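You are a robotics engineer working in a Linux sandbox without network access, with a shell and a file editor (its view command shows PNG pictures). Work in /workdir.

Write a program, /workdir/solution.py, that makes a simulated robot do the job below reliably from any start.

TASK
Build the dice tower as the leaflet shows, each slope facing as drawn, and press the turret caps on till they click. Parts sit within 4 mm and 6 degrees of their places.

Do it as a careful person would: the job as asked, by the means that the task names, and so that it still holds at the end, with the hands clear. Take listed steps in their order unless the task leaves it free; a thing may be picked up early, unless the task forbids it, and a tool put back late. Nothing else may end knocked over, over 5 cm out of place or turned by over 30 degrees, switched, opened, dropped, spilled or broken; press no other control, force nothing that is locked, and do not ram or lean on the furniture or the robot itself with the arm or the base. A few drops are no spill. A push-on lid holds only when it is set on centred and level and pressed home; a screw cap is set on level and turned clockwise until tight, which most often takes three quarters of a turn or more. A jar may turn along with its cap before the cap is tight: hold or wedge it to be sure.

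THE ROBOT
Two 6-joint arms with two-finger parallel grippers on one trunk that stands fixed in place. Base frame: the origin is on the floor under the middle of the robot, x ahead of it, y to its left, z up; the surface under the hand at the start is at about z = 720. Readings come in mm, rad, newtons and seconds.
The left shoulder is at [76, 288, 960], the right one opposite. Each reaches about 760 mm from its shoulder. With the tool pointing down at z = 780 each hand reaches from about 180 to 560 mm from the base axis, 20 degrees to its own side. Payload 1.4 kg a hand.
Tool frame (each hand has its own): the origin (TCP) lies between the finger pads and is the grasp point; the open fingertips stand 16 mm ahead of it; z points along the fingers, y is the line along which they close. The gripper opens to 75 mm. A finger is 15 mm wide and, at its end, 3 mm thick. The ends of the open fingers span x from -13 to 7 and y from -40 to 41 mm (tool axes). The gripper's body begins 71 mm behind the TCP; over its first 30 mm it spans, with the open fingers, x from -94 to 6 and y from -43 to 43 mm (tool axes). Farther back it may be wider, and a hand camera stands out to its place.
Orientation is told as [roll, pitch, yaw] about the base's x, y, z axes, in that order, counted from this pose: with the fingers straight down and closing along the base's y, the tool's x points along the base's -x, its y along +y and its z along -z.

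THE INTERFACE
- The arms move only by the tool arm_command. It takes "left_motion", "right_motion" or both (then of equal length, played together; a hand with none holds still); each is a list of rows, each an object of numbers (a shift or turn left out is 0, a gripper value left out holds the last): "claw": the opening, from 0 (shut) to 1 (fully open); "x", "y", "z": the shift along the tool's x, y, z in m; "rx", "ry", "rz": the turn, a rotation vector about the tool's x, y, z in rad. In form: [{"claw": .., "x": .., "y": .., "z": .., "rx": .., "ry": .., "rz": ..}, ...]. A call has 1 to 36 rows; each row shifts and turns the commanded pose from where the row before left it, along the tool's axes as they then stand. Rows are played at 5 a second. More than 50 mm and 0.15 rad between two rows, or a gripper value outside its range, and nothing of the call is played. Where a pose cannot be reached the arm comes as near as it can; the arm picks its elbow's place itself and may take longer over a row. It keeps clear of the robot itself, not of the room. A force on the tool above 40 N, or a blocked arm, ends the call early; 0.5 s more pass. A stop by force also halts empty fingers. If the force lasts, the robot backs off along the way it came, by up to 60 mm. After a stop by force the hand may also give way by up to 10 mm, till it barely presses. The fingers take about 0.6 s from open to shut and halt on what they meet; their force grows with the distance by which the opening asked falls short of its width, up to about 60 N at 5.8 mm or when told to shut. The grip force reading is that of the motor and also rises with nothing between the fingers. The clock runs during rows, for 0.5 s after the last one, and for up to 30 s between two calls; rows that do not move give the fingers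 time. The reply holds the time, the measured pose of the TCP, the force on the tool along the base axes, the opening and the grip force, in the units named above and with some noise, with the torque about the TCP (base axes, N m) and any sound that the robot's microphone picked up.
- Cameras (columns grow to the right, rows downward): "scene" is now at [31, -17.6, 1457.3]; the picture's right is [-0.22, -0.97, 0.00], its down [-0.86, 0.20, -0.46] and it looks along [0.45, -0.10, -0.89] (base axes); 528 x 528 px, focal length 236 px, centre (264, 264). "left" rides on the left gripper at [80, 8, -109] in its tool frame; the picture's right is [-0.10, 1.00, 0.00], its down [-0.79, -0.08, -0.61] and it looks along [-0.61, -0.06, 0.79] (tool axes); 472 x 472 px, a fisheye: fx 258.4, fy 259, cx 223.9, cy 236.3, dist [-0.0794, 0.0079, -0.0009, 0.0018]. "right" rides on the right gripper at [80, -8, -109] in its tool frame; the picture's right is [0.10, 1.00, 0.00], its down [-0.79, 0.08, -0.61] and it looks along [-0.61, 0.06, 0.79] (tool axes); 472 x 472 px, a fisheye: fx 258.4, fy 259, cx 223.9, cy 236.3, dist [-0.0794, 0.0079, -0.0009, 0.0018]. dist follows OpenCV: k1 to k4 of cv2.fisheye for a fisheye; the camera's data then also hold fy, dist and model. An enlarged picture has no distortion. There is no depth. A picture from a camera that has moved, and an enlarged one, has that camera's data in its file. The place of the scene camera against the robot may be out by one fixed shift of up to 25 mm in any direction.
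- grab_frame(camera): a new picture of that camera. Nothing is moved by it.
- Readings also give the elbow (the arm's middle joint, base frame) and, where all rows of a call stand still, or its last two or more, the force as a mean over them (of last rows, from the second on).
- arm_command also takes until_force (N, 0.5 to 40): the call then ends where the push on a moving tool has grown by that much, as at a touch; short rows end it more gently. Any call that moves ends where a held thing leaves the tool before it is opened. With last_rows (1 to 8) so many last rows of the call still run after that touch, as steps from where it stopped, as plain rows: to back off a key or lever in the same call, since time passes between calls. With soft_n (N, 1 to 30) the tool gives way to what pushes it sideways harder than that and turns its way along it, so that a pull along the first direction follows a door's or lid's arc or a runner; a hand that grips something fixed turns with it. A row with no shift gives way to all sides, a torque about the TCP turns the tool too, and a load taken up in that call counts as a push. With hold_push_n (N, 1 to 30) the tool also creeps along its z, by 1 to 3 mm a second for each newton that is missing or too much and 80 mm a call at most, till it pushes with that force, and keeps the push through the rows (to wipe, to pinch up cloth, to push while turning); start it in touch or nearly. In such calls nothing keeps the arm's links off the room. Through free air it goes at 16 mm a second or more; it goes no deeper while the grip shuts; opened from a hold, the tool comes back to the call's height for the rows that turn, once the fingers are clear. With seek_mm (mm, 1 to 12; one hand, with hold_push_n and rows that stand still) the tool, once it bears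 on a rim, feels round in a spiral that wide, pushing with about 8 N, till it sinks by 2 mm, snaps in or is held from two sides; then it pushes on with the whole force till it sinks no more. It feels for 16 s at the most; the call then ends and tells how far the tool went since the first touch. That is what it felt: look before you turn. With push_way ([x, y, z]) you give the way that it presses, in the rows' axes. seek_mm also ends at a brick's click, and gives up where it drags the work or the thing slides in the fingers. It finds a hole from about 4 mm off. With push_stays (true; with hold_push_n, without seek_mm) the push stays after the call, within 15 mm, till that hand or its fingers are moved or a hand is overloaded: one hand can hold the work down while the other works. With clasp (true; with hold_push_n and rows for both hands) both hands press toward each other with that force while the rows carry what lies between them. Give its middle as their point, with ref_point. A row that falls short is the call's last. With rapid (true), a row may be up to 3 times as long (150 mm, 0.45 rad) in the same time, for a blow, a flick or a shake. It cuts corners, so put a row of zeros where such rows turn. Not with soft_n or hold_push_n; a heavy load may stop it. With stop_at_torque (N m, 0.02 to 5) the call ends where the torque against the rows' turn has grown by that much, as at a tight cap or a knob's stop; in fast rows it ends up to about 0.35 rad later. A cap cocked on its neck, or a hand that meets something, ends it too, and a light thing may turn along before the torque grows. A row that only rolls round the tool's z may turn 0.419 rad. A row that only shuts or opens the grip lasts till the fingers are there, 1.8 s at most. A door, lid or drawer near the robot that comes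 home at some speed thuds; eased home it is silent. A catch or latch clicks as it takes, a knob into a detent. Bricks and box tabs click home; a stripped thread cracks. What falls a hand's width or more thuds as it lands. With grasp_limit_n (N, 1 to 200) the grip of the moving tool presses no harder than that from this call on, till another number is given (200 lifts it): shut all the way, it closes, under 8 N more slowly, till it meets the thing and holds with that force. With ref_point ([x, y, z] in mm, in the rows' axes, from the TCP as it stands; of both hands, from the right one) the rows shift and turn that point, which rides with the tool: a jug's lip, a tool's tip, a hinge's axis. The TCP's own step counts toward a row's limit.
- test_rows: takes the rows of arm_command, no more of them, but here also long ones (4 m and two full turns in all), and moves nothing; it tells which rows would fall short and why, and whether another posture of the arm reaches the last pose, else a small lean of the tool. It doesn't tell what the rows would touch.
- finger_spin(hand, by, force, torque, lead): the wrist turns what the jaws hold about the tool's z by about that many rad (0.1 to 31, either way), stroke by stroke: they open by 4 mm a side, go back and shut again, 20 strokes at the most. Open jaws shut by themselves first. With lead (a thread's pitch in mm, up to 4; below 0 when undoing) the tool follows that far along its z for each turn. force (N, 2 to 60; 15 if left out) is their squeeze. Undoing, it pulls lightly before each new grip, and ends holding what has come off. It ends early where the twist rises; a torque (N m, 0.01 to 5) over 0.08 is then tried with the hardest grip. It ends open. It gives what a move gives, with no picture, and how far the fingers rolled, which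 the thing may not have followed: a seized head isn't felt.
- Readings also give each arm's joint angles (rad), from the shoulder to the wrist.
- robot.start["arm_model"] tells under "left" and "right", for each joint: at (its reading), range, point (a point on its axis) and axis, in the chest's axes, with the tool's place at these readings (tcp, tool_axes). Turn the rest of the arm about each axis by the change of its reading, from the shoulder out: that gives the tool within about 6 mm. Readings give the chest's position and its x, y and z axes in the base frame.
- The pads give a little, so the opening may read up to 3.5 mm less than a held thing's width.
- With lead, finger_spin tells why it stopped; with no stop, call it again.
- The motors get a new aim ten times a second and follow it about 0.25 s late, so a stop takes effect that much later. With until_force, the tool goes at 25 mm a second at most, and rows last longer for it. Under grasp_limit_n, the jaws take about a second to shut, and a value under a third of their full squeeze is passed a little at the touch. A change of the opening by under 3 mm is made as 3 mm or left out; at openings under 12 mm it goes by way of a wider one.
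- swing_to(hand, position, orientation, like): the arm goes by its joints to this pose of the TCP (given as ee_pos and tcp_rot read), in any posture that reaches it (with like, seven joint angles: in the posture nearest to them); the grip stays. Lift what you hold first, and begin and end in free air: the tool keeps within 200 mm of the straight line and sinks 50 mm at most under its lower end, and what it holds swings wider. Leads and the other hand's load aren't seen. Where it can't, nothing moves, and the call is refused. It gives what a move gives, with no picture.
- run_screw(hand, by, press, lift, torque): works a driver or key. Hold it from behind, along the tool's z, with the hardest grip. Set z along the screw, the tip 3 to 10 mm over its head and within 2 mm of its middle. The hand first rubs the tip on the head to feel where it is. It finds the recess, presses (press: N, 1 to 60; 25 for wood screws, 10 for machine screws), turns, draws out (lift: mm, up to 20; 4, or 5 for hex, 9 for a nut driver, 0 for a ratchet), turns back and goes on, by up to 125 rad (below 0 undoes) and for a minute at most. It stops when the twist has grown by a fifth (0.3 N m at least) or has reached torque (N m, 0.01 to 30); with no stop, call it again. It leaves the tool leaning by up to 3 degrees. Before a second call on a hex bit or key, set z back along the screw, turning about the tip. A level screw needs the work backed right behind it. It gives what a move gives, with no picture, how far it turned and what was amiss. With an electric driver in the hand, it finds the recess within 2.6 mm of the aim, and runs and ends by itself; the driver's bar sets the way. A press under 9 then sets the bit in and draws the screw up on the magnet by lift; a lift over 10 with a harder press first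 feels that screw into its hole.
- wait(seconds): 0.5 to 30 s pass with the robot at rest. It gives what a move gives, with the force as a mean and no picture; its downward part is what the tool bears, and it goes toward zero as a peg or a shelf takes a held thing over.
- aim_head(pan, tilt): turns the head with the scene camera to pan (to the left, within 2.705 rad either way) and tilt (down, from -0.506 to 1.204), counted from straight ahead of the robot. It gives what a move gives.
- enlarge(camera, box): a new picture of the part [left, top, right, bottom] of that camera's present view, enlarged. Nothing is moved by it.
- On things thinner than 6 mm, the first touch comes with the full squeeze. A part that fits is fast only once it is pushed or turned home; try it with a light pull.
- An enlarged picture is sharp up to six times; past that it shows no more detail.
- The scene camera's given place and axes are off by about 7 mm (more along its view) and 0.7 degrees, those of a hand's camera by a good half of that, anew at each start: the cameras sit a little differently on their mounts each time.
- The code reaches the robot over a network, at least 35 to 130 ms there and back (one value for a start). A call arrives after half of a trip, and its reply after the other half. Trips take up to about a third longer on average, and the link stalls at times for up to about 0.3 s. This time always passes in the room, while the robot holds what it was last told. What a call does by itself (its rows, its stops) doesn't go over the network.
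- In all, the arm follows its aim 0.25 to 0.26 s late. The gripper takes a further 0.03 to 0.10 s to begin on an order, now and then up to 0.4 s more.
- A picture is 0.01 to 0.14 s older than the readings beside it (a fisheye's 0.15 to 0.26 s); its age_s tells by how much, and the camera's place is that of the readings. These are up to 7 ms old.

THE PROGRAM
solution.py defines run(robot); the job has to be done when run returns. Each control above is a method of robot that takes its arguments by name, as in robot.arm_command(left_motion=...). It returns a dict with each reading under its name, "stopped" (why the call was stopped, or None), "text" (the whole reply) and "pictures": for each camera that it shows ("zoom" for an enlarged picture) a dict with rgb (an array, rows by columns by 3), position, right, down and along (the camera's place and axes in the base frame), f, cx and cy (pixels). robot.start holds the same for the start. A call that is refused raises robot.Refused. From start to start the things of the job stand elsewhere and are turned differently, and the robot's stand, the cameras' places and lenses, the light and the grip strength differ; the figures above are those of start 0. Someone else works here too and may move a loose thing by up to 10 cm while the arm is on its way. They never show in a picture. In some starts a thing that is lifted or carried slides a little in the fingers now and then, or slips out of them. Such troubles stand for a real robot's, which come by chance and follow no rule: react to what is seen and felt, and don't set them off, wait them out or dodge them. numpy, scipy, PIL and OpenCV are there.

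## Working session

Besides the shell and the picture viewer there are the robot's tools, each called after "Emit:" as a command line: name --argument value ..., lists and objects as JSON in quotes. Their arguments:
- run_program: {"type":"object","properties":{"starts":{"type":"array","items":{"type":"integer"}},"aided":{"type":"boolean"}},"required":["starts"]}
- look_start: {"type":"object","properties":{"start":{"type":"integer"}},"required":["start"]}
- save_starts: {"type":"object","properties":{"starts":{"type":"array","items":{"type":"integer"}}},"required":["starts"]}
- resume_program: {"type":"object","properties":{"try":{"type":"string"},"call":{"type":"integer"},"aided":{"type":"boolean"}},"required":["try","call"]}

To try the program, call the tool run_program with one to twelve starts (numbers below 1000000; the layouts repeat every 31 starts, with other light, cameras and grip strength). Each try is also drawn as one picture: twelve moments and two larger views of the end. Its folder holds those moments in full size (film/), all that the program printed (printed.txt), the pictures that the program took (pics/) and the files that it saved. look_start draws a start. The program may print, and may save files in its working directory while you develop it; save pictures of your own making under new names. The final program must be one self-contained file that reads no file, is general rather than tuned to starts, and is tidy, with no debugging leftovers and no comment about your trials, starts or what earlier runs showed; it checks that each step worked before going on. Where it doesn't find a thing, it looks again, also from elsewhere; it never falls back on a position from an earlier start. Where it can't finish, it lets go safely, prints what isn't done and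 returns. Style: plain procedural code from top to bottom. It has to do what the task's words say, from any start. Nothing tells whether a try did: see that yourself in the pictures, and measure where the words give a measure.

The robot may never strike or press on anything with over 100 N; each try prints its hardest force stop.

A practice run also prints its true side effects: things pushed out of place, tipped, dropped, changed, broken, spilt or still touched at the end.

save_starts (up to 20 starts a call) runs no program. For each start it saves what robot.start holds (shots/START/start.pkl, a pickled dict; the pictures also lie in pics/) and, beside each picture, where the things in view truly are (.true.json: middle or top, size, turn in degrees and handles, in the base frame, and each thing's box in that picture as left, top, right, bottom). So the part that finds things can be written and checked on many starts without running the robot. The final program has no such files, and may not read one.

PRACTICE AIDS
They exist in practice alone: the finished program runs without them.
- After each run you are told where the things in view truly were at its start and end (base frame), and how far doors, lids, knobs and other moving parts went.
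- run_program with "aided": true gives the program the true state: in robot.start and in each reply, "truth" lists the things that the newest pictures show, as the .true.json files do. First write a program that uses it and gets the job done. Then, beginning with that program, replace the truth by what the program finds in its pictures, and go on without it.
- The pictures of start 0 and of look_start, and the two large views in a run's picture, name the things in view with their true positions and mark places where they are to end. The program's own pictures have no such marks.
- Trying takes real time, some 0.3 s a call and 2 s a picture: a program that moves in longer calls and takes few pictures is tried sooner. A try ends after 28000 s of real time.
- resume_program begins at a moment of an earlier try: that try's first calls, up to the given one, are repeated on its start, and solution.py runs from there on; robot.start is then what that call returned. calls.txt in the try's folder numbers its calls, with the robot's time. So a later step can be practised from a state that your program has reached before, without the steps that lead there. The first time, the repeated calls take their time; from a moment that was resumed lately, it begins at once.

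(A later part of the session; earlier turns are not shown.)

```bash
cd /workdir && cat src/7_plan.py src/8_track.py
```

```text
# ---------------------------------------------------------------- planning grasps

PAD = 8.0
ACROSS = {X: turn(Z, np.pi / 2), Y: np.eye(4), Z: turn(X, np.pi / 2)}


def hold(point, width, cost, across=ACROSS[Y], pad=PAD, tilts=range(0, 360, 10)):
    """A point of a part that may lie between the pads, pad ahead of the TCP, with the tool tilted by these degrees."""
    poses = shift(*point) @ across @ turn(Y, np.radians(tilts))[:, None] @ spins(2) @ shift(0, 0, -pad)
    return [Record(pose=pose, width=width, cost=cost) for pose in poses.reshape(-1, 4, 4)]


def cap_hold(askew):
    """Holds on a cap with the closing line turned by an angle from right across it toward its axis."""
    profile = np.array([(0, s * radius, z) for s in SIGNS for radius, z in CAP_PROFILE])
    along = profile @ turn(X, askew)[:3, 1]
    return hold(profile[[along.argmin(), along.argmax()]].mean(0), np.ptp(along), 7, turn(X, askew), 10.5)


SLOPE_HOLDS = ([hold((x, 0, 26), 58, abs(x) / 60) for x in (-20, -10, 0, 10, 20)]
               + [hold((0, y, 28), 66, 3, ACROSS[X]) for y in (-23.5, 23.5)]
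               + [hold((0, y, 22), 44, 3, ACROSS[Z]) for y in (-21, 21)])
PANEL_HOLDS = ([hold((x, 0, z), 4, abs(x) / 50 + (z - 118) / 20) for x in (-20, 0, 20) for z in (118, 123, 127)]
               + [hold((x, 0, z), 4, 4) for x in (-29, 29) for z in (13, 120)])
HOLDS = dict(
    base=[hold((x, y, 20), 10, abs(x - 75) / 40) for x in (80, 110, 150) for y in (-57, 57)],
    ramp=SLOPE_HOLDS, chute=SLOPE_HOLDS, wall=PANEL_HOLDS, window=PANEL_HOLDS, gate=PANEL_HOLDS,
    post=([hold((0, 0, z), 18, (z - 120) / 40) for z in (120, 130, 138)]
          + [hold((2, 0, z), 18, 3 + (125 - z) / 30, pad=11) for z in (60, 125)]),
    crown=[hold((0, 52, z), 12, (z - 19) / 6) for z in (20, 22)],
    cap=([hold((0, 0, z), 22, (z - 8.5) / 6, pad=10.5, tilts=range(37, 330, 5)) for z in (8.5, 10.5)]
         + [hold((0, 0, 15.2), 30.5, 5, ACROSS[Z], 10.5, range(0, 30, 5))]
         + [cap_hold(askew) for askew in (0.25, 0.49, 0.9, 1.2)]),
    fence=([hold((x, 0, 24), 6, abs(x) / 50) for x in (-20, 0, 20)] + [hold((x, 0, 17), 6, 3) for x in (-44, 44)]
           + [hold((x, y, 17), 34, 3, ACROSS[Z], 16, range(45, 360, 90)) for x in (-30, 30) for y in (-2, 2)]))
# How a part may be set down on its way, to be taken anew.
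STAGES = dict(base=[UPRIGHT], ramp=[UPRIGHT, *SIDEWAYS], chute=[UPRIGHT, *SIDEWAYS], post=[PRONE], crown=[UPRIGHT],
              cap=[UPRIGHT, PRONE], **dict.fromkeys(PLATES, [UPRIGHT, OVER, PRONE, inverse(PRONE)]))


def grasps_of(kind):
    """The grasps in which the hand keeps clear of the part: the tool's pose in the part's frame, a width and a cost."""
    grasps = []
    for grasp in sum(HOLDS[kind], []):
        balls = hand_balls(grasp.width + 2)
        room = box_distances(moved(grasp.pose, balls[:, :3]), np.eye(4), KINDS[kind].model.boxes) - balls[:, 3]
        if kind == "cap" or room.min() > 0.5:
            grasps.append(grasp)
    return grasps


def place_at(pose, rise, aside=(0, 0), lean=1.25, cost=0.0, step=None):
    """Where a part may lie. It comes down from rise above it, which it may reach from aside; lean limits the tool;
    keeper is the arm that has to stay with the part there, lest it topple."""
    return Record(pose=pose, rise=rise, aside=aside, lean=lean, cost=cost, step=step, keeper=None)


def seat_place(step, base_pose):
    rise = max(step.entries[0] + 25, KINDS[step.kind].rise)
    return place_at(base_pose @ step.seat, rise, base_pose[:2, :2] @ step.aside, step.lean, step=step)


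def openings(width):
    """A narrow and a wide opening of the fingers for a thing of this width."""
    return min(max(width + 8, 13), OPEN), min(width + 20, OPEN)


def drawn(tool, distance):
    """A pose of the tool drawn up as steeply as it can go without moving along its closing line."""
    return shift(*distance * unit(UP - tool[:3, 1] * tool[2, 1])) @ tool


def tool_poses(kind, place, grasps):
    """The tool's poses at a place, for each turn of the part that looks the same and each grasp."""
    return (place.pose @ spins(KINDS[kind].folds))[:, None] @ np.array([grasp.pose for grasp in grasps])


def grasp_costs(arm, kind, place, grasps):
    """How awkward each of those poses is for the arm; infinite where it cannot take them."""
    tools = tool_poses(kind, place, grasps)
    lean, askew = np.arccos(-tools[..., 2, 2].clip(-1, 1)), np.abs(tools[..., 2, 1])
    lowest = (tools[..., 2, :] @ HAND_OUTLINE.T).min(-1) - askew * [grasp.width / 2 + 7 for grasp in grasps]
    fit_for = (lean < place.lean) & (askew < (0.85 if kind != "cap" else 0.2)) & (lowest > ground(moved(tools, (0, 0, PAD))))
    if place.keeper:
        top = moved(place.pose, KINDS[kind].model.corners)[:, 2].max()
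        fit_for &= (arm is place.keeper) & (tools[..., :3, 1] @ place.pose[:3, 1] > 0) & (tools[..., 2, 3] > top - 25)
    costs, extra = np.full(lean.shape, np.inf), 0
    for above in (shift(), shift(*place.aside, place.rise)):
        joints = joints_for(arm, above @ tools[fit_for])
        spare, (elbow, sideways) = leeway(arm, joints), joints[:, [2, 4]].T
        strained = 3 * np.exp(-spare / 0.09) + 3 * np.exp(-(elbow / 0.7) ** 3) + 0.15 * sideways ** 2
        extra = extra + np.where(spare > 0.03, strained, np.inf)
    costs[fit_for] = extra + (1.5 * (lean / place.lean) ** 2 + 6 * askew + [grasp.cost for grasp in grasps])[fit_for]
    return costs


def room_at(arm, kind, held_at, tool, rise, gap, things):
    """The least room that the open hand has in a grasp and on the way up from it. It may brush a board's edge."""
    heights = np.r_[0, 7, np.arange(15, rise, 15), rise]
    joints = joints_for(arm, np.array([drawn(tool, height) for height in heights]))
    itself = [new_thing(kind, tool @ inverse(held_at))] if kind != "cap" else []
    fingers, heel = moved(tool, hand_balls(gap)[:2 * len(FINGER_POINTS), :3]), moved(tool, HEEL)
    if leeway(arm, joints).min() < 0 or (fingers[:, 2] < ground(fingers, 4) - 3).any():
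        return -1.0
    if (heel[:, 2] < ground(heel, -8)).any() or clearance(arm, joints[:6], gap, itself).min() < 0.8:
        return -1.0
    room = clearance(arm, joints, gap, things, floor=False).min()
    return min(room, 1.25) if (fingers[:, 2] < ground(fingers, -2)).any() else room


def odd_grasp(kind):
    """One of the usual grasps, a little turned, shifted and shallower."""
    dice, pad = world.dice, shift(0, 0, 10)
    grasp = world.grasps[kind][dice.integers(len(world.grasps[kind]))]
    change = turn(Y, dice.uniform(-0.09, 0.09)) @ shift(dice.uniform(-3, 3), 0, dice.uniform(-3.5, 0))
    return Record(pose=grasp.pose @ pad @ change @ inverse(pad), width=grasp.width, cost=grasp.cost)


def rim_grasp(kind):
    """A grasp anywhere on the rim of a plate. It may come at a slant to the faces, which then turn flat to the pads."""
    dice, shape = world.dice, KINDS[kind].model
    side = shift(*shape.middle) @ turn(Y, dice.integers(4) * np.pi / 2) @ turn(Z, dice.integers(2) * np.pi)
    half, thick, back = moved(inverse(side), shape.corners).max(0)
    depth, slant, tilt = dice.uniform((7, -0.7, -0.9), (22, 0.7, 0.9))
    rim, skew = side @ shift(dice.uniform(-1, 1) * (half - 8), 0, -back), (depth + 3) * np.tan(slant)
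    pose = rim @ turn(X, slant) @ shift(0, skew / 2, depth) @ turn(Y, tilt) @ shift(0, 0, -16)
    cost = 40 / depth + 10 * abs(slant) if inside(shape.solids, moved(rim, [(-5, 0, 5), (5, 0, 5)])).all() else np.inf
    return Record(pose=pose, width=2 * thick / np.cos(slant) + abs(skew), cost=cost)


def within_reach(part, chance_grasp, most):
    """Of many grasps picked by chance, some that an arm can take where the part lies."""
    grasps = [chance_grasp(part.kind) for _ in range(12000)]
    costs = [grasp_costs(arm, part.kind, place_at(part.pose, part.rise), grasps) for arm in world.arms]
    return [grasp for grasp, cost in zip(grasps, np.min(costs, (0, 1))) if np.isfinite(cost)][:most]


def holder_of(part):
    return next((arm for arm in world.arms if arm.held is part), None)


def plan_hop(part, goals, stages, grasps):
    """The first hop of the easiest way to bring a part to one of the goals, perhaps by way of other places.

    Gives the arm, the grasp's width, the place to go to, and the tool's poses at both ends of each hop; or None.
    """
    holder = holder_of(part)
    grasps = grasps + ([Record(pose=inverse(holder.grip), width=holder.gap, cost=0.0)] if holder else [])
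    places = [place_at(part.pose, part.rise), *goals, *stages]
    things = [thing for thing in world.things if thing is not part]
    costs = np.array([[grasp_costs(arm, part.kind, place, grasps) for arm in world.arms] for place in places], np.float32)
    checked = np.zeros(costs.shape, bool)
    for a, tool in part.failures:
        alike = np.einsum("...ij,ij", tool_poses(part.kind, places[0], grasps)[..., :3, :3], tool[:3, :3]) > 2.85
        costs[0, a] += 1 + 2.5 * alike
    costs += world.dice.uniform(0, min(len(part.failures), 3) * 0.6, len(grasps))
    if holder:
        costs[0], checked[0] = np.inf, True
        costs[0, world.arms.index(holder), 0, -1] = 0
    easiest, tolls = costs.min(2), np.array([place.cost for place in places])
    for _ in range(1500):
        onward = [np.where([place in goals for place in places], tolls, np.inf)]
        carried = []
        for _ in range(4):
            carried.append((easiest + onward[-1][:, None, None]).min(0))
            onward.append((easiest + carried[-1]).min((1, 2)) + tolls + 6)
        hops = int(np.argmin([costs_left[0] for costs_left in onward]))
        if not np.isfinite(onward[hops][0]):
            break
        visits, here = [], 0
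        for left in range(hops - 1, -1, -1):
            a, g = np.unravel_index((easiest[here] + carried[left]).argmin(), easiest[here].shape)
            there = (easiest[:, a, g] + onward[left]).argmin()
            visits += [(p, a, costs[p, a, :, g].argmin(), g) for p in (here, there)]
            here = there
        tools = [tool_poses(part.kind, places[p], [grasps[g]])[s, 0] for p, _, s, g in visits]
        doubtful = [(visit, tool) for visit, tool in zip(visits, tools) if not checked[visit]]
        if not doubtful:
            return Record(arm=world.arms[visits[0][1]], width=grasps[visits[0][3]].width, place=places[visits[1][0]], tools=tools)
        for (p, a, s, g), tool in doubtful:
            room = room_at(world.arms[a], part.kind, grasps[g].pose, tool, places[p].rise, grasps[g].width + 5, things)
            costs[p, a, s, g] += np.inf if room < 1.2 else 2.5 / (room - 0.7) + max(10 - room, 0) / 10 - 0.8
            checked[p, a, s, g], easiest[p, a, g] = True, costs[p, a, :, g].min()
    return None


def footprint(kind, poses):
    shape = KINDS[kind].model
    return moved(poses, np.vstack([shape.edges[::len(shape.edges) // 60 + 1], shape.spots[:40]])) * (1, 1, 0)


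def set_on_table(kind, poses):
    """Those of the poses at which a part rests level on the table or on a board, raised to that height."""
    rim = footprint(kind, poses)
    levels = np.array([ground(rim + (x, y, 0)) for x, y in product((-9, 9), (-9, 9))])
    poses = poses.copy()
    poses[:, 2, 3] += levels.max((0, 2))
    return poses[(np.ptp(levels, axis=(0, 2)) == 0) & (depth_inside(world.table, rim).min(1) > 25)]


def free_places(part, count, rest=UPRIGHT):
    """Places where a part can rest, away from all else and from the building site."""
    dice, tries = world.dice, 1500
    poses = turn(Z, dice.uniform(-np.pi, np.pi, tries)) @ resting(part.kind, rest)
    poses[:, :2, 3] += dice.uniform((220, -450), (600, 520), (tries, 2))
    poses = set_on_table(part.kind, poses)
    rim = footprint(part.kind, poses) + (TABLE + 14) * UP
    room = distances(rim, [thing for thing in world.things if thing is not part], 100).min(1)
    if part.kind != "base":
        room = np.minimum(room, distances(rim, [new_thing("base", world.site)], 160).min(1) - 50)
    return [place_at(poses[k], KINDS[part.kind].rise, cost=40 / room[k]) for k in np.flatnonzero(room > 16)[:count]]


def stages_for(part):
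    """Places to set a part down on its way. A slope or post that stands upright is kept so."""
    keep_upright = part.racked or part.kind in ("ramp", "chute", "post") and part.pose[2, 2] > 0.9 and not holder_of(part)
    places = [place for rest in STAGES[part.kind] if rest is UPRIGHT or not keep_upright for place in free_places(part, 50, rest)]
    if part.kind in PANELS:
        for place in places:
            place.keeper = world.arms[int(place.pose[1, 3] < world.dice.uniform(-150, 350))]
    return places


def plan_for(part, goals):
    """The next hop for a part. A fallen plate may just be picked up somehow, with no place to go to as yet."""
    usual = world.grasps[part.kind]
    fallen = part.kind in PLATES and not holder_of(part) and part.pose[2, 2] < 0.95
    grasps = within_reach(part, rim_grasp, 1200) if fallen else []
    plan = grasps and plan_hop(part, [place_at(part.pose, part.rise)], [], grasps)
    if plan:
        plan.place = None
    return (plan or plan_hop(part, goals, stages_for(part), usual)
            or plan_hop(part, goals, stages_for(part), usual + within_reach(part, odd_grasp, 500)))


# ---------------------------------------------------------------- keeping track of the parts

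def the_base():
    return all_of("base")[0]


def built_in():
    return [thing for thing in world.things if thing.step]


def open_steps():
    return [step for step in STEPS if all(part.step is not step for part in built_in())]


def loose_parts():
    return [thing for thing in world.things
            if thing.kind in HOLDS and thing.kind != "base" and not thing.step and not holder_of(thing)]


def set_pose(part, pose):
    part.pose = pose
    if part.kind == "base":
        for thing in built_in():
            thing.pose = pose @ thing.seat


def middle_of(part):
    return moved(part.pose, KINDS[part.kind].model.middle)


def marks_on(part):
    edges = KINDS[part.kind].model.edges
    return moved(part.pose, edges[::len(edges) // 40 + 1])


def things_besides(*parts):
    things = world.things + [thing for arm in world.arms for thing in arm_things(arm)]
    return [thing for thing in things if thing not in parts]


def screens_besides(*parts):
    return as_screens(things_besides(*parts))


def find_again(view, part, mm, degrees, good=0.55, trust=0.035):
    """Looks for a part near where it was, also as lying level, then a little farther off; tells whether it is there."""
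    screens, level = screens_besides(part), None if part.racked else levelled(part.kind, part.pose)
    for scale in (1, 3):
        starts = [(part.pose, scale * degrees, 0)] + [(level, (0.6, 0.6, scale * degrees), 0.06)] * (level is not None)
        fits = [(*identify([view], part.kind, pose, np.multiply(scale, mm), doubt, screens, 0.25, 1 if part.racked else trust),
                 bonus) for pose, doubt, bonus in starts]
        pose, quality, _ = max(fits, key=lambda item: item[1] + item[2])
        if quality > good:
            set_pose(part, pose)
            return True
    return False


def find_anew(view, part, rests):
    """Looks all over a picture for a loose part that rests in one of these ways; tells whether it is there."""
    if part.racked or part.kind == "base":
        return False
    found = find_parts(view, part.kind, 1, rests, things_besides(part), 0.62)
    part.pose = found[0].pose if found else part.pose
    return bool(found)


def look_at_part(arm, part, mm, degrees, trust=1.0):
    view = hand_view(arm, moved(part.pose, KINDS[part.kind].model.corners), 6 + 3 * np.max(mm))
    return (find_again(view, part, mm, degrees, 0.62, trust) or find_anew(view, part, KINDS[part.kind].rests)
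            or find_again(view, part, mm, degrees, 0.55, trust))


def watch(arm, part, marks, first_eye, postures=()):
    """Brings a hand to where its camera sees the marks on a part best, and from another side than a first eye does.

    postures: those that the other arm will take, of which the first is in the picture. Tells if there is such a place.
    """
    point, working, found = marks.mean(0), [arm_things(other(arm), joints) for joints in postures], []
    screens = [thing for thing in sum(working[:1], world.things) if thing is not part and thing.kind not in UNSEEN]
    for farthest, room in ((380, 50), (420, 42), (520, 32)):
        options, eyes = viewpoints(arm, point, 190, farthest, sum(working, obstacles(arm)), room, 2.1)
        shares = share_in_sight(eyes, marks, screens)
        worth = (shares + 0.5 * length(np.cross(unit(eyes - point), unit(first_eye - point)))
                 - length(eyes - point) / 900 - span(options, joints_now(arm)) / 6000 + room / 200)
        found += zip(worth, options)
        if len(options) and shares[worth.argmax()] > 0.6:
            break
    if found:
        travel(arm, max(found, key=lambda item: item[0])[1])
    return bool(found)


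def look_closely(part):
    """Checks with a hand's camera a part whose pose is in doubt: it may lie nearer to the head or farther from it."""
    point, eye = middle_of(part), world.head[:3, 3]
    for arm in sorted(world.arms, key=lambda arm: length(point - arm.root[:3, 3])):
        park(other(arm))
        if watch(arm, part, marks_on(part), eye):
            view, screens = hand_view(arm, point, KINDS[part.kind].model.radius + 45), screens_besides(part)
            poses = [shift(*unit(eye - point) * nearer) @ part.pose for nearer in (0, 14, -14, 28, -28)]
            fits = [identify([view], part.kind, pose, 4, 5, screens, 0.3, 0.035) for pose in poses]
            for rests, enough in ((KINDS[part.kind].rests, 0.9), (any_rests(part.kind), 0.72)):
                if max(quality for _, quality in fits) < enough and find_anew(view, part, rests):
                    fits.append(identify([view], part.kind, part.pose, 2, 2, screens, 0.3, 0.035))
            fits = [(pose, quality * possible(part.kind, pose, things_besides(part))) for pose, quality in fits]
            pose, quality = max(fits, key=lambda item: item[1] + 0.06 * (levelled(part.kind, item[0]) is not None))
            if quality > 0.55:
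                part.pose, part.sure = pose, True
                return
    world.things.remove(part)
    world.mirages.append(part)
    raise Trouble(f"the {part.kind} is not where it seemed to be")


def search_for(view, kind, rests, good):
    """Looks for the parts of a kind that are not accounted for, resting in one of the given ways."""
    missing = sum(step.kind == kind for step in STEPS) - len(all_of(kind))
    for part in find_parts(view, kind, missing, rests, world.things, good) if missing > 0 else []:
        part.pose, part.sure = settled(kind, part.pose), False
        world.things.append(part)
        find_again(view, part, (3, 3, 0.5), 2)


def search_table(view, good):
    """Looks for all parts that are not accounted for: first as resting level, then as lying anyhow."""
    kinds = ("crown", "chute", "ramp", "cap", "post", "fence", "gate", "wall", "window")
    for kind in kinds:
        upright, *others = KINDS[kind].rests
        for rests in ([upright, *others],) if kind == "cap" else ([upright], others):
            search_for(view, kind, rests, good)
    for kind in kinds:
        search_for(view, kind, any_rests(kind), 0.68)


def hunt(kind):
    """Looks for a lost part that may lean or lie on something: with the head, then with the hands' cameras."""
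    rests, known = any_rests(kind), len(all_of(kind))
    for arm in world.arms:
        park(arm)
    search_for(overview(), kind, rests, 0.5)
    for (x, y), arm in product(((480, 80), (330, 330), (560, 330), (260, 30)), world.arms):
        if len(all_of(kind)) > known:
            return
        park(other(arm))
        point = np.array([x, y * arm.side, TABLE])
        postures, eyes = viewpoints(arm, point, 300, 420, obstacles(arm), 50)
        if len(postures):
            travel(arm, postures[(unit(eyes - point)[:, 2] + world.dice.uniform(0, 0.3, len(eyes))).argmax()])
            search_for(hand_view(arm, point, 230), kind, rests, 0.5)
    if len(all_of(kind)) == known:
        world.mirages = []
        raise Trouble(f"a {kind} is missing")


def find_tower(view):
    """Looks over the whole table for the base with all that has been built on it."""
    base, parts = the_base(), built_in()
    pieces = [solid(moved(part.seat, piece.points), piece.paint) for part in parts for piece in KINDS[part.kind].model.solids]
    KINDS["tower"] = kind_of(model(base_pieces() + pieces, 4.0), "brown")
    found = find_parts(view, "tower", 1, [UPRIGHT], all_of("rack") + all_of("leaflet"), unsure=4)
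    if not found:
        raise Trouble("the base is not to be seen")
    set_pose(base, found[0].pose)


def survey():
    """With the arms out of the way, checks where everything is and looks for what has gone astray."""
    for arm in world.arms:
        park(arm)
    view = overview()
    if not holder_of(the_base()) and not find_again(view, the_base(), (3, 3, 1), 1):
        find_tower(view)
    for part in loose_parts():
        before, screens = part.pose, [thing for thing in world.things if thing is not part and thing.kind not in UNSEEN]
        if find_again(view, part, (3, 3, 1.5), 2.5, 0.5):
            if near(part.kind, before, part.pose, 7, 6):
                part.pose = before
            else:
                part.sure = part.racked = False
        elif (part.failures or not part.racked) and share_in_sight(world.head[None, :3, 3], marks_on(part), screens)[0] > 0.6:
            world.things.remove(part)
    search_table(view, 0.72)


def first_survey(tilt):
    """Finds the base and the rack, calibrates the arms and the cameras on them, and finds the loose parts."""
    for arm in world.arms:
        park(arm)
    world.things = all_of("mast") + all_of("trunk")
    world.robot.aim_head(pan=0.0, tilt=tilt)
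    note(world.robot.wait(seconds=0.5))
    world.head = camera_pose(world.robot.grab_frame(camera="scene")["pictures"]["scene"])
    view = overview()
    map_table(view)
    found = [part for kind in ("base", "full_rack") for part in find_parts(view, kind, 1, [UPRIGHT], world.things, unsure=12)]
    if len(found) < 2:
        raise Trouble("the base and the rack are not to be seen")
    base, rack = found
    base_as_seen, clutter = base.pose, new_thing("clutter", shift(0, 0, TABLE))
    world.things += [base, rack, clutter]
    calibrate_arms(base)
    view = overview()
    calibrate_head(view, base, rack, base_as_seen)
    world.things.remove(clutter)
    rack.kind = "rack"
    map_table(view)
    take_stock(view, rack)
    search_table(view, 0.55)
    for part in loose_parts():
        part.sure = levelled(part.kind, part.pose) is not None


def get_bearings():
    for tilt in (1.0, 0.92, 1.08, 1.0):
        try:
            return first_survey(tilt)
        except (Trouble, ValueError) as trouble:
            print(f"Trying again: {trouble}.")
    raise Trouble("the parts are not to be seen")
```

```bash
cd /workdir && cat src/4_arm.py; cat tools/tail.py tools/sol.py tools/build.py
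```

```text
# ---------------------------------------------------------------- the arms

AXES = (Z, Y, Y, Y, X, Z)
LINKS = (shift(20), shift(0, 0, 264), shift(-60, 0, 245), shift(0, 0, 74), shift(), shift(44, 0, 166.3))
LOWEST = np.array([-1.7, -0.9, 0.42, -1.5, -1.5, -2.02])
HIGHEST = np.array([1.7, 2.0, 2.7, 1.5, 1.5, 2.02])
STIFFNESS = np.array([80e3, 80e3, 80e3, 11e3, 11e3, 11e3])
# How far a joint trails its aim when it turns back and when it turns on, and how widely it lands.
TRAIL = np.array([(-5.5, -22, -21, -16, -13, -10), (5.5, 21, 15, 13.5, 13, 10)]) / 1000
SCATTER = np.array([1.7, 3.3, 4.5, 3.7, 2.0, 2.3]) / 1000
# By what share of a row the joints of the wrist lag behind the others.
LAG = np.array([0, 0, 0, 0.6, 0.65, 0.65])
SHOULDER = np.eye(6)[1]
DOWN = np.diag([-1.0, 1.0, -1.0, 1.0])
OPEN, EMPTY = 75.0, 0.4
NEWTONS_PER_MM3 = 1.1e-5


def new_arm(name, side):
    """offsets: true joint angles less those read; mount: the camera in the tool's frame; grip: the held part in it."""
    return Record(name=name, side=side, root=shift(60, 300 * side, 960), offsets=np.zeros(6), trail=TRAIL.copy(),
                  mount=None, reading=None, aim=None, gap=OPEN, held=None, grip=None)


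def other(arm):
    return next(item for item in world.arms if item is not arm)


def arm_frames(arm, joints):
    """The frame at each joint and, last, that of the tool."""
    frames = [np.broadcast_to(arm.root, joints.shape[:-1] + (4, 4))]
    for k, (axis, onward) in enumerate(zip(AXES, LINKS)):
        frames.append(frames[-1] @ turn(axis, joints[..., k]) @ onward)
    return frames


def tool_pose(arm, joints):
    return arm_frames(arm, joints)[-1]


def joints_now(arm):
    return arm.reading + arm.offsets


def hand_pose(arm):
    return tool_pose(arm, joints_now(arm))


def joints_for(arm, pose):
    """The joint angles for poses of the tool; out of range where a pose is too far away."""
    wrist = moved(pose, -LINKS[5][:3, 3]) - arm.root[:3, 3]
    bearing = np.arctan2(wrist[..., 1], wrist[..., 0])
    local = turn(Z, -bearing) @ pose
    lean, pitch = -np.arcsin(local[..., 1, 2].clip(-1, 1)), np.arctan2(local[..., 0, 2], local[..., 2, 2]) % (2 * np.pi)
    rest = turn(X, -lean) @ turn(Y, -pitch) @ local
    x = np.hypot(wrist[..., 0], wrist[..., 1]) - LINKS[0][0, 3] - LINKS[3][2, 3] * np.sin(pitch)
    z = wrist[..., 2] - LINKS[3][2, 3] * np.cos(pitch)
    upper, fore = LINKS[1][2, 3], length(LINKS[2][:3, 3])
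    cosine = (x ** 2 + z ** 2 - upper ** 2 - fore ** 2) / (2 * upper * fore)
    bend = np.arccos(np.clip(cosine, -1, 1))
    shoulder = np.arctan2(x, z) - np.arctan2(fore * np.sin(bend), upper + fore * np.cos(bend))
    elbow = bend - np.arctan2(LINKS[2][0, 3], LINKS[2][2, 3])
    return np.stack([bearing, shoulder, elbow, pitch - shoulder - elbow, lean, np.arctan2(rest[..., 1, 0], rest[..., 0, 0])], -1)


def leeway(arm, joints):
    """How far the joints are from the nearest end of their ranges; below zero where they are out of range."""
    reading = joints - arm.offsets
    return np.minimum(reading - LOWEST, HIGHEST - reading).min(-1)


def joints_near(arm, pose, start):
    """The joint angles for a pose; where it is out of range, those from which the fingers come nearest to it."""
    joints, low, high = joints_for(arm, pose), LOWEST + arm.offsets, HIGHEST + arm.offsets
    if leeway(arm, joints) >= 0:
        return joints
    return least_squares(lambda joints: to_step(inverse(pose) @ tool_pose(arm, joints)) * (1, 1, 1, 60, 60, 60),
                         np.clip(start, low + 0.001, high - 0.001), bounds=(low, high), max_nfev=40).x


def jacobian(arm, joints, point):
    """How a point that rides with the tool, given in the tool's frame, shifts and turns with each joint."""
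    *frames, tool = arm_frames(arm, joints)
    axes = np.stack([frame[..., :3, axis] for frame, axis in zip(frames, AXES)], -2)
    levers = moved(tool, point)[..., None, :] - np.stack([frame[..., :3, 3] for frame in frames], -2)
    return np.swapaxes(np.concatenate([np.cross(axes, levers), axes], -1), -1, -2)


def strain(arm, joints, force, point):
    """How far the joints have to be aimed beyond where they are, to push with a force at a point of the tool."""
    return force @ jacobian(arm, joints, point)[..., :3, :] / STIFFNESS


def load_strain(arm, joints):
    if arm.held is None:
        return np.zeros_like(joints)
    shape = KINDS[arm.held.kind].model
    return strain(arm, joints, NEWTONS_PER_MM3 * shape.volume * UP, moved(arm.grip, shape.balance))


def read_pose(reply, arm):
    roll, pitch, yaw = reply[arm.name + "_tcp_rot"]
    return shift(*reply[arm.name + "_ee_pos"]) @ turn(Z, yaw) @ turn(Y, pitch) @ turn(X, roll) @ DOWN


def note(reply):
    """Takes over the readings of a reply."""
    world.clicks += any(sound in (reply.get("heard") or "") for sound in ("snap", "click"))
    for arm in world.arms:
        arm.reading, arm.gap = joints_for(arm, read_pose(reply, arm)), reply[arm.name + "_finger_gap"]
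        if arm.held is not None:
            arm.held.pose = hand_pose(arm) @ arm.grip
    return reply


def aim_afresh(arm):
    """Aims the arm at where it is, so that its aim is known."""
    aim = arm.reading + arm.trail.mean(0) + load_strain(arm, joints_now(arm))
    pose = tool_pose(arm, aim)
    angles = Rotation.from_matrix((pose @ DOWN)[:3, :3]).as_euler("xyz")
    try:
        note(world.robot.swing_to(hand=arm.name, position=pose[:3, 3].tolist(), orientation=angles.tolist()))
        arm.aim = aim
    except world.robot.Refused:
        arm.aim = arm.reading


def send(arm, aims, gap=None):
    """Plays joint aims as rows. Raises Trouble if the robot stops or falls short on the way."""
    rows, pose = [], tool_pose(arm, arm.aim)
    for aim in aims:
        step = to_step(inverse(pose) @ tool_pose(arm, aim))
        count = int(max(length(step[:3]) / 45, length(step[3:]) / 0.135)) + 1
        for after in tool_pose(arm, np.linspace(arm.aim, aim, count + 1)[1:]):
            step = to_step(inverse(pose) @ after) / (1000, 1000, 1000, 1, 1, 1)
            rows.append(dict(zip(("x", "y", "z", "rx", "ry", "rz"), step.tolist())))
            pose = after
        arm.aim = aim
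    if gap is not None:
        rows[0]["claw"] = float(np.clip(gap / OPEN, 0, 1))
    for first in range(0, len(rows), 36):
        try:
            reply = note(world.robot.arm_command(**{arm.name + "_motion": rows[first:first + 36]}))
            stopped = reply["stopped"] or "out of reach" * ("out of reach" in reply["text"])
        except world.robot.Refused as refusal:
            stopped = f"refused: {refusal}"
        if stopped:
            aim_afresh(arm)
            raise Trouble(f"the {arm.name} arm did not get there ({stopped})")


def follow(arm, path, beyond=0.0, free=True):
    """Goes through joint angles, one a row. Each joint is aimed ahead by what it trails, and slackened at the end.

    beyond is a further strain, for pushing. A move through free air also teaches how far the joints trail.
    """
    points = np.vstack([joints_now(arm), path])
    ways = np.sign(np.diff(points, axis=0)) * (np.ptp(points, axis=0) > 0.001)
    aims = points[1:] - arm.offsets + load_strain(arm, points[1:]) + arm.trail.mean(0) + beyond
    ahead = aims + ways * (arm.trail[1] - arm.trail[0]) / 2
    ahead[:-1] += LAG * np.diff(ahead, axis=0)
    send(arm, np.clip([*ahead, *[ahead[-1]] * 3, aims[-1]], LOWEST - 0.025, HIGHEST + 0.025))
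    if free:
        miss = points[-1] - joints_now(arm)
        if np.abs(miss).max() > 0.12:
            aim_afresh(arm)
            raise Trouble(f"something holds the {arm.name} arm back")
        lesson = 0.35 * np.clip(miss, -0.012, 0.012) * (ways[-1] == np.array([[-1], [1]]))
        arm.trail = np.clip(arm.trail + lesson, TRAIL - 0.016, TRAIL + 0.016)


def eased(count):
    """Shares of a way, in so many rows, that start and end slowly."""
    return (1 - np.cos(np.pi * np.arange(1, count + 1) / count)) / 2


def swing(arm, start, goal):
    """The rows of a straight way in the joints."""
    poses = tool_pose(arm, np.linspace(start, goal, 9))
    steps = np.array([to_step(step) for step in inverse(poses[:-1]) @ poses[1:]])
    count = int(max(length(steps[:, :3]).sum() / 28, length(steps[:, 3:]).sum() / 0.09)) + 2
    return start + eased(count)[:, None] * (goal - start)


def line(arm, goal, pace):
    """The rows of a straight way of the tool to a pose, with about so many mm in each."""
    start = hand_pose(arm)
    step = to_step(inverse(start) @ goal)
    count = int(max(length(step[:3]) / pace, length(step[3:]) / 0.08)) + 1
    rows = [joints_now(arm)]
    for share in eased(count):
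        rows.append(joints_near(arm, start @ from_step(step * share), rows[-1]))
    return rows[1:]


def glide(arm, goal, pace=14.0, **options):
    follow(arm, line(arm, goal, pace), **options)


def set_fingers(arm, gap):
    send(arm, [arm.aim] * 4, gap)


JOINT_SETS = [np.flatnonzero(used) for used in product((0, 1), repeat=6)][1:]


def error_from(arm, goal, point, weights):
    """The weighted shift and turn that would bring a point of the tool to where it is with the tool at a goal."""
    pose = hand_pose(arm)
    return weights @ np.r_[moved(goal, point) - moved(pose, point), to_step(goal @ inverse(pose))[3:]]


def line_up(arm, goal, point, weights, within):
    """Nudges the tool to a pose till the weighted error of a point of it is within bounds; tells that error.

    A joint that is moved lands a little off and the others stay put, so each nudge moves as few as will do.
    """
    errors = []
    for attempt in range(12):
        joints, error = joints_now(arm), error_from(arm, goal, point, weights)
        errors.append(error)
        stuck = attempt > 3 and length(np.ptp(errors[-4:], axis=0)) < 0.2 * length(error)
        if length(error) < within * (1 + attempt / 12) or stuck:
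            break
        effect, options = weights @ jacobian(arm, joints, point), []
        for used in JOINT_SETS:
            change = np.zeros(6)
            change[used] = np.linalg.lstsq(effect[:, used], error, rcond=None)[0]
            left, spread = length(error - effect @ change), effect[:, used] * (SCATTER[used] + 0.03 * np.abs(change[used]))
            if left < 0.75 * length(error) and leeway(arm, joints + change) > min(leeway(arm, joints) - 0.001, 0.04):
                options.append((left ** 2 + 0.6 * (spread ** 2).sum(), joints + change))
        if not options:
            break
        follow(arm, [min(options, key=lambda item: item[0])[1]])
    return length(error_from(arm, goal, point, weights))
import pickle, time, traceback, os
OPT = dict(m.split('=') for m in MODE if '=' in m)
D = Record(n=0, t=0.0, depth=0, trace=open('trace.txt', 'w', buffering=1), states={}, last=None, t0=time.time(), readings=[])
def say(*a): D.trace.write('%4d %6.1f %s%s\n' % (D.n, D.t, ' ' * D.depth, ' '.join(str(x) for x in a)))
def fmt(v, k=1): return '[' + ' '.join('%.*f' % (k, x) for x in np.ravel(v)) + ']'
class Logged:
    def __init__(self, robot): self.robot = robot; self.start = robot.start; self.Refused = robot.Refused
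    def __getattr__(self, name):
        def call(**kw):
            r = getattr(self.robot, name)(**kw); D.n += 1
            if 'time' in r:
                D.t = r['time']; D.last = r
                D.readings.append((D.n, name, {k: v for k, v in r.items() if k not in ('pictures', 'text', 'truth')}, [a.aim for a in getattr(world, 'arms', [])]))
                odd = {k: v for k, v in r.items() if not k.startswith(('left', 'right', 'chest', 'head', 'time', 'text', 'pictures', 'truth', 'stops')) and v is not None}
                odd.update({i: l for i, l in enumerate(r['text'].split('\n')) if not l.startswith(('left_', 'right_', 'chest', 'head', 'time')) and 'joints allow' not in l and 'so far' not in l and l.strip() and l not in getattr(D, 'told', ())})
                D.told = getattr(D, 'told', set()) | {l for l in odd.values() if isinstance(l, str) and not any(w in l for w in ('click', 'thud', 'sound', 'stop'))}
                if odd: say('!!', str(odd)[:200])
            if r.get('truth'): D.truth = r['truth']; D.readings.append((D.n, 'truth', D.truth, None))
            return r
        return call
def state(*extra):
    return pickle.dumps((D.n, {k: v for k, v in world.__dict__.items() if k not in ('robot', 'lenses', 'grasps')}, extra))
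def flat(x):
    if isinstance(x, Record): return ('R', {k: flat(v) for k, v in x.__dict__.items()}, id(x))
    if isinstance(x, (list, tuple)): return ('L' if isinstance(x, list) else 'T', [flat(v) for v in x])
    return ('V', x)
def unflat(x, seen):
    if x[0] == 'R':
        if x[2] not in seen: seen[x[2]] = Record(); seen[x[2]].__dict__.update({k: unflat(v, seen) for k, v in x[1].items()})
        return seen[x[2]]
    if x[0] in 'LT': return (list if x[0] == 'L' else tuple)(unflat(v, seen) for v in x[1])
    return x[1]
def snap(name, args):
    w = Record(**{k: v for k, v in world.__dict__.items() if k not in ('robot', 'lenses', 'grasps')})
    with open('states.pkl', 'ab') as f: pickle.dump((D.n, D.t, name, getattr(D, 'step', -1), flat([w, list(args)])), f)
def brief(x):
    if isinstance(x, Record):
        if hasattr(x, 'side'): return x.name
        if hasattr(x, 'failures'): return '%s@%s' % (x.kind, fmt([*x.pose[:3, 3], np.degrees(heading(x.pose)), np.degrees(np.arccos(min(x.pose[2, 2], 1)))], 0))
        if hasattr(x, 'entries'): return 'step%d' % [i for i, s in enumerate(STEPS) if s.kind == x.kind and np.allclose(s.seat, x.seat)][0]
        if hasattr(x, 'aside'): return 'place%s' % fmt([*x.pose[:3, 3], np.degrees(heading(x.pose))], 0)
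        if hasattr(x, 'width'): return 'grasp%s' % fmt([*moved(x.pose, (0, 0, PAD)), x.width], 0)
        return ''
    if isinstance(x, np.ndarray) and x.shape == (4, 4): return 'T%s' % fmt([*x[:3, 3], np.degrees(np.arccos(np.clip(-x[2, 2], -1, 1)))], 0)
    if isinstance(x, (float, np.floating)): return '%.2f' % x
    if isinstance(x, (bool, np.bool_, int, str)): return str(x)
    if isinstance(x, tuple): return ' '.join(brief(v) for v in x)
    return ''
def hook(name, before=True, after=None, keep=False):
    inner = globals()[name]
    def outer(*a, **k):
        if name == 'do_step': D.step = STEPS.index(open_steps()[0])
        if keep: snap(name, a)
        if before: say(name, brief(a), D.step if name == 'do_step' else '')
        D.depth += 1; t0 = time.process_time(); n0 = D.n; p0 = [x.pose.copy() for x in a if hasattr(x, 'failures')]
        try: r = inner(*a, **k)
        except (Trouble, Replan, ValueError) as e:
            if not hasattr(e, 'told'): e.told = True; say('RAISE', name, repr(e), traceback.format_exc() if isinstance(e, ValueError) else '')
            raise
        finally: D.depth -= 1
        told = after and after(r, a, Record(cpu=time.process_time() - t0, calls=D.n - n0, p0=p0))
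        if told not in (None, ''): say('=', name, told)
        return r
    globals()[name] = outer
def change(a, b): s = to_step(inverse(a) @ b); return fmt(b[:3, 3] - a[:3, 3]) + fmt(np.degrees(a[:3, :3] @ s[3:]))
for name in ('take', 'set_down', 'build_in', 'survey', 'back_off', 'hunt', 'look_closely', 'put_back', 'check_seat', 'find_tower', 'let_go', 'post_watch', 'hover_at', 'first_survey'): hook(name, keep=name in ('survey', 'post_watch', 'hunt', 'look_closely', 'drag', 'check_seat'))
hook('do_step', keep=True)
hook('plan_hop', False, lambda r, a, i: 'None ' + brief(a[0]) if r is None else brief((r.arm, Record(pose=inverse(a[0].pose) @ r.tools[0], width=r.width), r.tools[0], r.place, r.tools[1], len(r.tools) // 2)) + ' q' + fmt(joints_for(r.arm, r.tools[0]), 2) + fmt(joints_for(r.arm, r.tools[1]), 2) + ' cpu %.1f' % i.cpu, True)
hook('line_up', False, lambda r, a, i: '%.2f in %d' % (r, i.calls))
hook('lower_to', True, lambda r, a, i: '%s h %.1f' % (r, height_over(a[1], a[0].held)))
hook('push_on', False, lambda r, a, i: fmt(a[1]) + ' z %.1f F' % hand_pose(a[0])[2, 3] + fmt(D.last[a[0].name + '_contact_force']) + (' h %.1f' % height_over(open_steps()[0], a[0].held) if a[0].held else ''))
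hook('enter', False, lambda r, a, i: '%s h %.1f' % (r, height_over(a[1], a[0].held)))
_jiggle = jiggle
def jiggle(arm, step, down, aside, *more):
    c = KINDS[step.kind].model.corners; h = height_over(step, arm.held); _jiggle(arm, step, down, aside, *more)
    say('= jiggle', down, aside, 'h %.1f -> %.1f top %.1f' % (h, height_over(step, arm.held), height_over(step, arm.held, c[c[:, 2] == 0])), 'off', fmt((inverse(entry_pose(step, arm.held, 0)) @ arm.held.pose)[:2, 3]))
hook('set_fingers', False, lambda r, a, i: '%.1f -> %.1f' % (a[1], a[0].gap))
hook('route', False, lambda r, a, i: '%s %d cpu %.1f' % (a[0].name, len(r), i.cpu))
hook('sight_base', False, lambda r, a, i: bool(r))
hook('calibrate_arms', False, lambda r, a, i: ' '.join(fmt(x.offsets * 1e3, 0) for x in world.arms))
hook('search_table', False, lambda r, a, i: ' '.join(brief(t) for t in loose_parts()) + ' cpu %.1f' % i.cpu)
_identify, _fit, _follow = identify, fit, follow
def identify(*a, **k):
    r = _identify(*a, **k); D.q = getattr(D, 'q', [])[-1:] + [r[1]]; return r
def fit(views, bodies, *a, **k):
    _fit(views, bodies, *a, **k); D.fit = ' '.join('%.0f/%d' % (b.agree * 100, b.count) for b in bodies)
def follow(arm, path, *a, **k):
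    r = _follow(arm, path, *a, **k)
    if OPT.get('moves'): say('.', arm.name, len(path), 'miss', fmt(hand_pose(arm)[:3, 3] - tool_pose(arm, np.array(path[-1]))[:3, 3]), fmt((joints_now(arm) - path[-1]) * 1e3, 0))
    return r
NAMES = {'dice tower base':'base','dice ramp':'ramp','dice chute':'chute','corner post':'post','wall panel':'wall','window panel':'window','gate panel':'gate','tower crown':'crown','end fence':'fence','turret cap':'cap'}
def vs_truth(part):
    c = [np.array(t['centre']) for t in getattr(D, 'truth', []) if NAMES.get(t.get('name')) == part.kind and 'centre' in t]
    return ' vs truth ' + fmt(min((middle_of(part) - x for x in c), key=length)) if c else ''
hook('look_at_part', False, lambda r, a, i: '%s q %.2f %s tilt %.1f' % (r, D.q[-1], change(i.p0[0], a[1].pose), np.degrees(np.arccos(min(a[1].pose[2, 2], 1)))) + vs_truth(a[1]), True)
hook('find_in_fingers', False, lambda r, a, i: '%s q %.2f grip %s' % (r, D.q[-1], fmt(to_step(a[0].grip) * (1, 1, 1, 57.3, 57.3, 57.3))) + vs_truth(a[0].held), True)
hook('allow_for_sliding', False, lambda r, a, i: 'SLID ' + change(i.p0[0], a[1].pose) if length(i.p0[0][:3, 3] - a[1].pose[:3, 3]) > 1 else '')
hook('note_if_seated', False, lambda r, a, i: '%s %s' % (r, D.fit) if r or D.depth > 1 else '')
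hook('look_at_work', False, lambda r, a, i: '%s d %s in base %s cpu %.1f' % (D.fit, change(i.p0[0], a[1].pose), fmt(to_step(inverse(the_base().pose) @ a[1].pose) * (1, 1, 1, 57.3, 57.3, 57.3)), i.cpu) + vs_truth(a[1]), True)
_run, _open_steps, _persist, _set_up, _get_bearings = run, open_steps, persist, set_up, get_bearings
D.order = eval('list(%s)' % OPT.get('steps', 'range(17)'))
def open_steps():
    left = _open_steps(); return [STEPS[k] for k in D.order if STEPS[k] in left]
def persist():
    try: _persist()
    except Trouble as e:
        if not OPT.get('skip') or open_steps()[0].kind not in ('fence', 'cap', *PANELS): raise
        print('skipping', e); D.order.remove(STEPS.index(open_steps()[0]))
        for arm in world.arms: withdraw(arm)
def resumed(robot):
    folder, n = OPT['resume'].split(':'); folder = '/workdir/runs/' + folder
    world.lenses = pickle.load(open(folder + '/lenses.pkl', 'rb')); world.grasps = {kind: grasps_of(kind) for kind in HOLDS}; world.robot = robot
    with open(folder + '/states.pkl', 'rb') as f:
        while True:
            s = pickle.load(f)
            if s[0] == int(n) and s[2] == 'do_step': break
    world.__dict__.update(unflat(s[4], {})[0].__dict__); D.n, D.t = s[0], s[1]
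    for part in built_in(): part.step = min(STEPS, key=lambda k: (k.kind != part.kind, length(k.seat[:3, 3] - part.seat[:3, 3])))
def set_up(robot):
    (resumed if 'resume' in OPT else _set_up)(robot); pickle.dump(world.lenses, open('lenses.pkl', 'wb'))
def get_bearings():
    if 'resume' not in OPT: _get_bearings()
#EXTRA
def run(robot):
    try: _run(Logged(robot))
    except Exception: print(traceback.format_exc()[-700:]); say(traceback.format_exc())
    finally:
        pickle.dump(D.readings, open('readings.pkl', 'wb')); print('calls', D.n, 'sim', D.t, 'real %.0f cpu %.0f' % (time.time() - D.t0, time.process_time()))
import os; os.environ['OPENBLAS_NUM_THREADS']='1'
import glob,pickle,time,sys,json
for _f in sorted(glob.glob('/workdir/src/[0-9]*.py')): exec(compile(open(_f).read(),_f,'exec'))
from mont import mont
np.set_printoptions(linewidth=200,suppress=True,precision=2)
def load(run): return {e['n']:e for e in pickle.load(open(f'/workdir/runs/{run}/log.pkl','rb'))}
def pic(e): return list(e['r']['pictures'].values())[0]
def draw(v,bodies,screens=(),scale=1,crop=None,im=None):
    if im is None: im=cv2.resize(np.ascontiguousarray(v.rgb[:,:,::-1]),None,fx=scale,fy=scale,interpolation=cv2.INTER_CUBIC)
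    U=[]
    for b in bodies:
        i=seen_edges(v,b,[*bodies,*screens])
        if not len(i): continue
        u,n,_,_=trace(v,b,i); d,s=nearest_edge(v,u,n,2); U.append(u)
        for p,dd,ss in zip((u+.5)*scale-.5,d,s):
            cv2.circle(im,(int(round(p[0]*8)),int(round(p[1]*8))),5,(0,255,0) if abs(dd)<0.9 and ss>0.03 else (255,0,255),-1,cv2.LINE_AA,3)
    if crop and U:
        U=np.vstack(U)*scale; lo=np.maximum(U.min(0)-crop,0).astype(int); hi=(U.max(0)+crop).astype(int); im=im[lo[1]:hi[1],lo[0]:hi[0]]
    return im
NAMES={'dice tower base':'base','dice ramp':'ramp','dice chute':'chute','corner post':'post','wall panel':'wall','window panel':'window','gate panel':'gate','tower crown':'crown','end fence':'fence','turret cap':'cap'}
def true_pose(t):
    k=NAMES[t['name']]; return k,shift(*t['centre'])@turn(Z,np.radians(t['yaw']))@shift(*-KINDS[k].model.middle)
def mosaic(L):
    T=[pic(e) for e in L.values() if e['tag']=='tile']; lo=np.min([(-t['cx'],-t['cy']) for t in T],0); hi=np.max([(528-t['cx'],528-t['cy']) for t in T],0)
    im=np.zeros((int(hi[1]-lo[1])+1,int(hi[0]-lo[0])+1,3),np.uint8)
    for t in T:
        M=np.array([[1,0,-t['cx']-lo[0]],[0,1,-t['cy']-lo[1]]]); cv2.warpAffine(t['rgb'],M,im.shape[1::-1],im,cv2.INTER_CUBIC,cv2.BORDER_TRANSPARENT)
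    return {**T[0],'rgb':im,'cx':-lo[0],'cy':-lo[1]}
def load_world(st):
    d=pickle.load(open(f'/workdir/shots/world{st}.pkl','rb')); world.__dict__.update(d); world.things=[new_thing(t.kind,t.pose) for t in d['things']]+[new_thing(k,shift(0,0,720)) for k in ('mast','trunk')]
    world.arms=[new_arm('left',1),new_arm('right',-1)]; world.dice=np.random.default_rng(0); world.mirages=[]; world.clicks=0
    for a in world.arms: a.reading=np.array([0.9*a.side,0.3,1.4,1.3,0,0]); a.mount=shift(80,8*a.side,-109)
    if not hasattr(world,'grasps'): world.grasps={k:grasps_of(k) for k in HOLDS}
def unflat(x, seen):
    if x[0] == 'R':
        if x[2] not in seen: seen[x[2]] = Record(); seen[x[2]].__dict__.update({k: unflat(v, seen) for k, v in x[1].items()})
        return seen[x[2]]
    if x[0] in 'LT': return (list if x[0] == 'L' else tuple)(unflat(v, seen) for v in x[1])
    return x[1]
def states(run):
    out=[]
    with open(f'/workdir/runs/{run}/states.pkl','rb') as f:
        while True:
            try: out.append(pickle.load(f))
            except EOFError: return out
class Replay:
    def __init__(s,run,n): s.run=run; s.n=n
    def enlarge(s,**k):
        s.n+=1; return {'pictures':{'zoom':saved_pic(s.run,s.n)}}
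def saved_pic(run,n):
    calls=[int(l.split()[0]) for l in open(f'/workdir/runs/{run}/calls.txt') if 'enlarge' in l]
    files=sorted(glob.glob(f'/workdir/runs/{run}/pics/*_zoom.png'),key=lambda f:int(os.path.basename(f).split('_')[0]))
    p=files[calls.index(n)-len(calls)][:-4]; c=json.load(open(p+'.json')); c['rgb']=cv2.imread(p+'.png')[:,:,::-1].copy(); return c
def restore(run,s):
    w,args=unflat(s[4],{}); world.__dict__.update(w.__dict__); world.robot=Replay(run,s[0]); world.lenses=pickle.load(open(f'/workdir/runs/{run}/lenses.pkl','rb'))
    if not hasattr(world,'grasps'): world.grasps={k:grasps_of(k) for k in HOLDS}
    return args
def state_at(run,n,name): return [s for s in states(run) if s[0]==n and s[2]==name][-1]
import builtins
LAST=Record(fit=None)
_fit0=fit
def fit(views,bodies,screens=(),*a,**k):
    _fit0(views,bodies,screens,*a,**k); LAST.fit=(views,bodies,screens); LAST.all=getattr(LAST,'all',[])[-30:]+[LAST.fit]
def overlays(f=None,scale=1.5):
    views,bodies,screens=f or LAST.fit; return [draw(v,bodies,screens,scale) for v in views]
import glob,sys
def source(): return ''.join(open(f).read() for f in sorted(glob.glob('/workdir/src/[0-9]*.py')))
if __name__=='__main__':
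    s=source()
    if len(sys.argv)>1: s+='\n\nMODE=%r\n'%sys.argv[1:]+open('/workdir/tools/tail.py').read().replace('#EXTRA',''.join(open('/workdir/tools/%s.py'%a[6:]).read() for a in sys.argv if a.startswith('extra=')))
    open('/workdir/solution.py','w').write(s); print(s.count('\n'),'lines')
```

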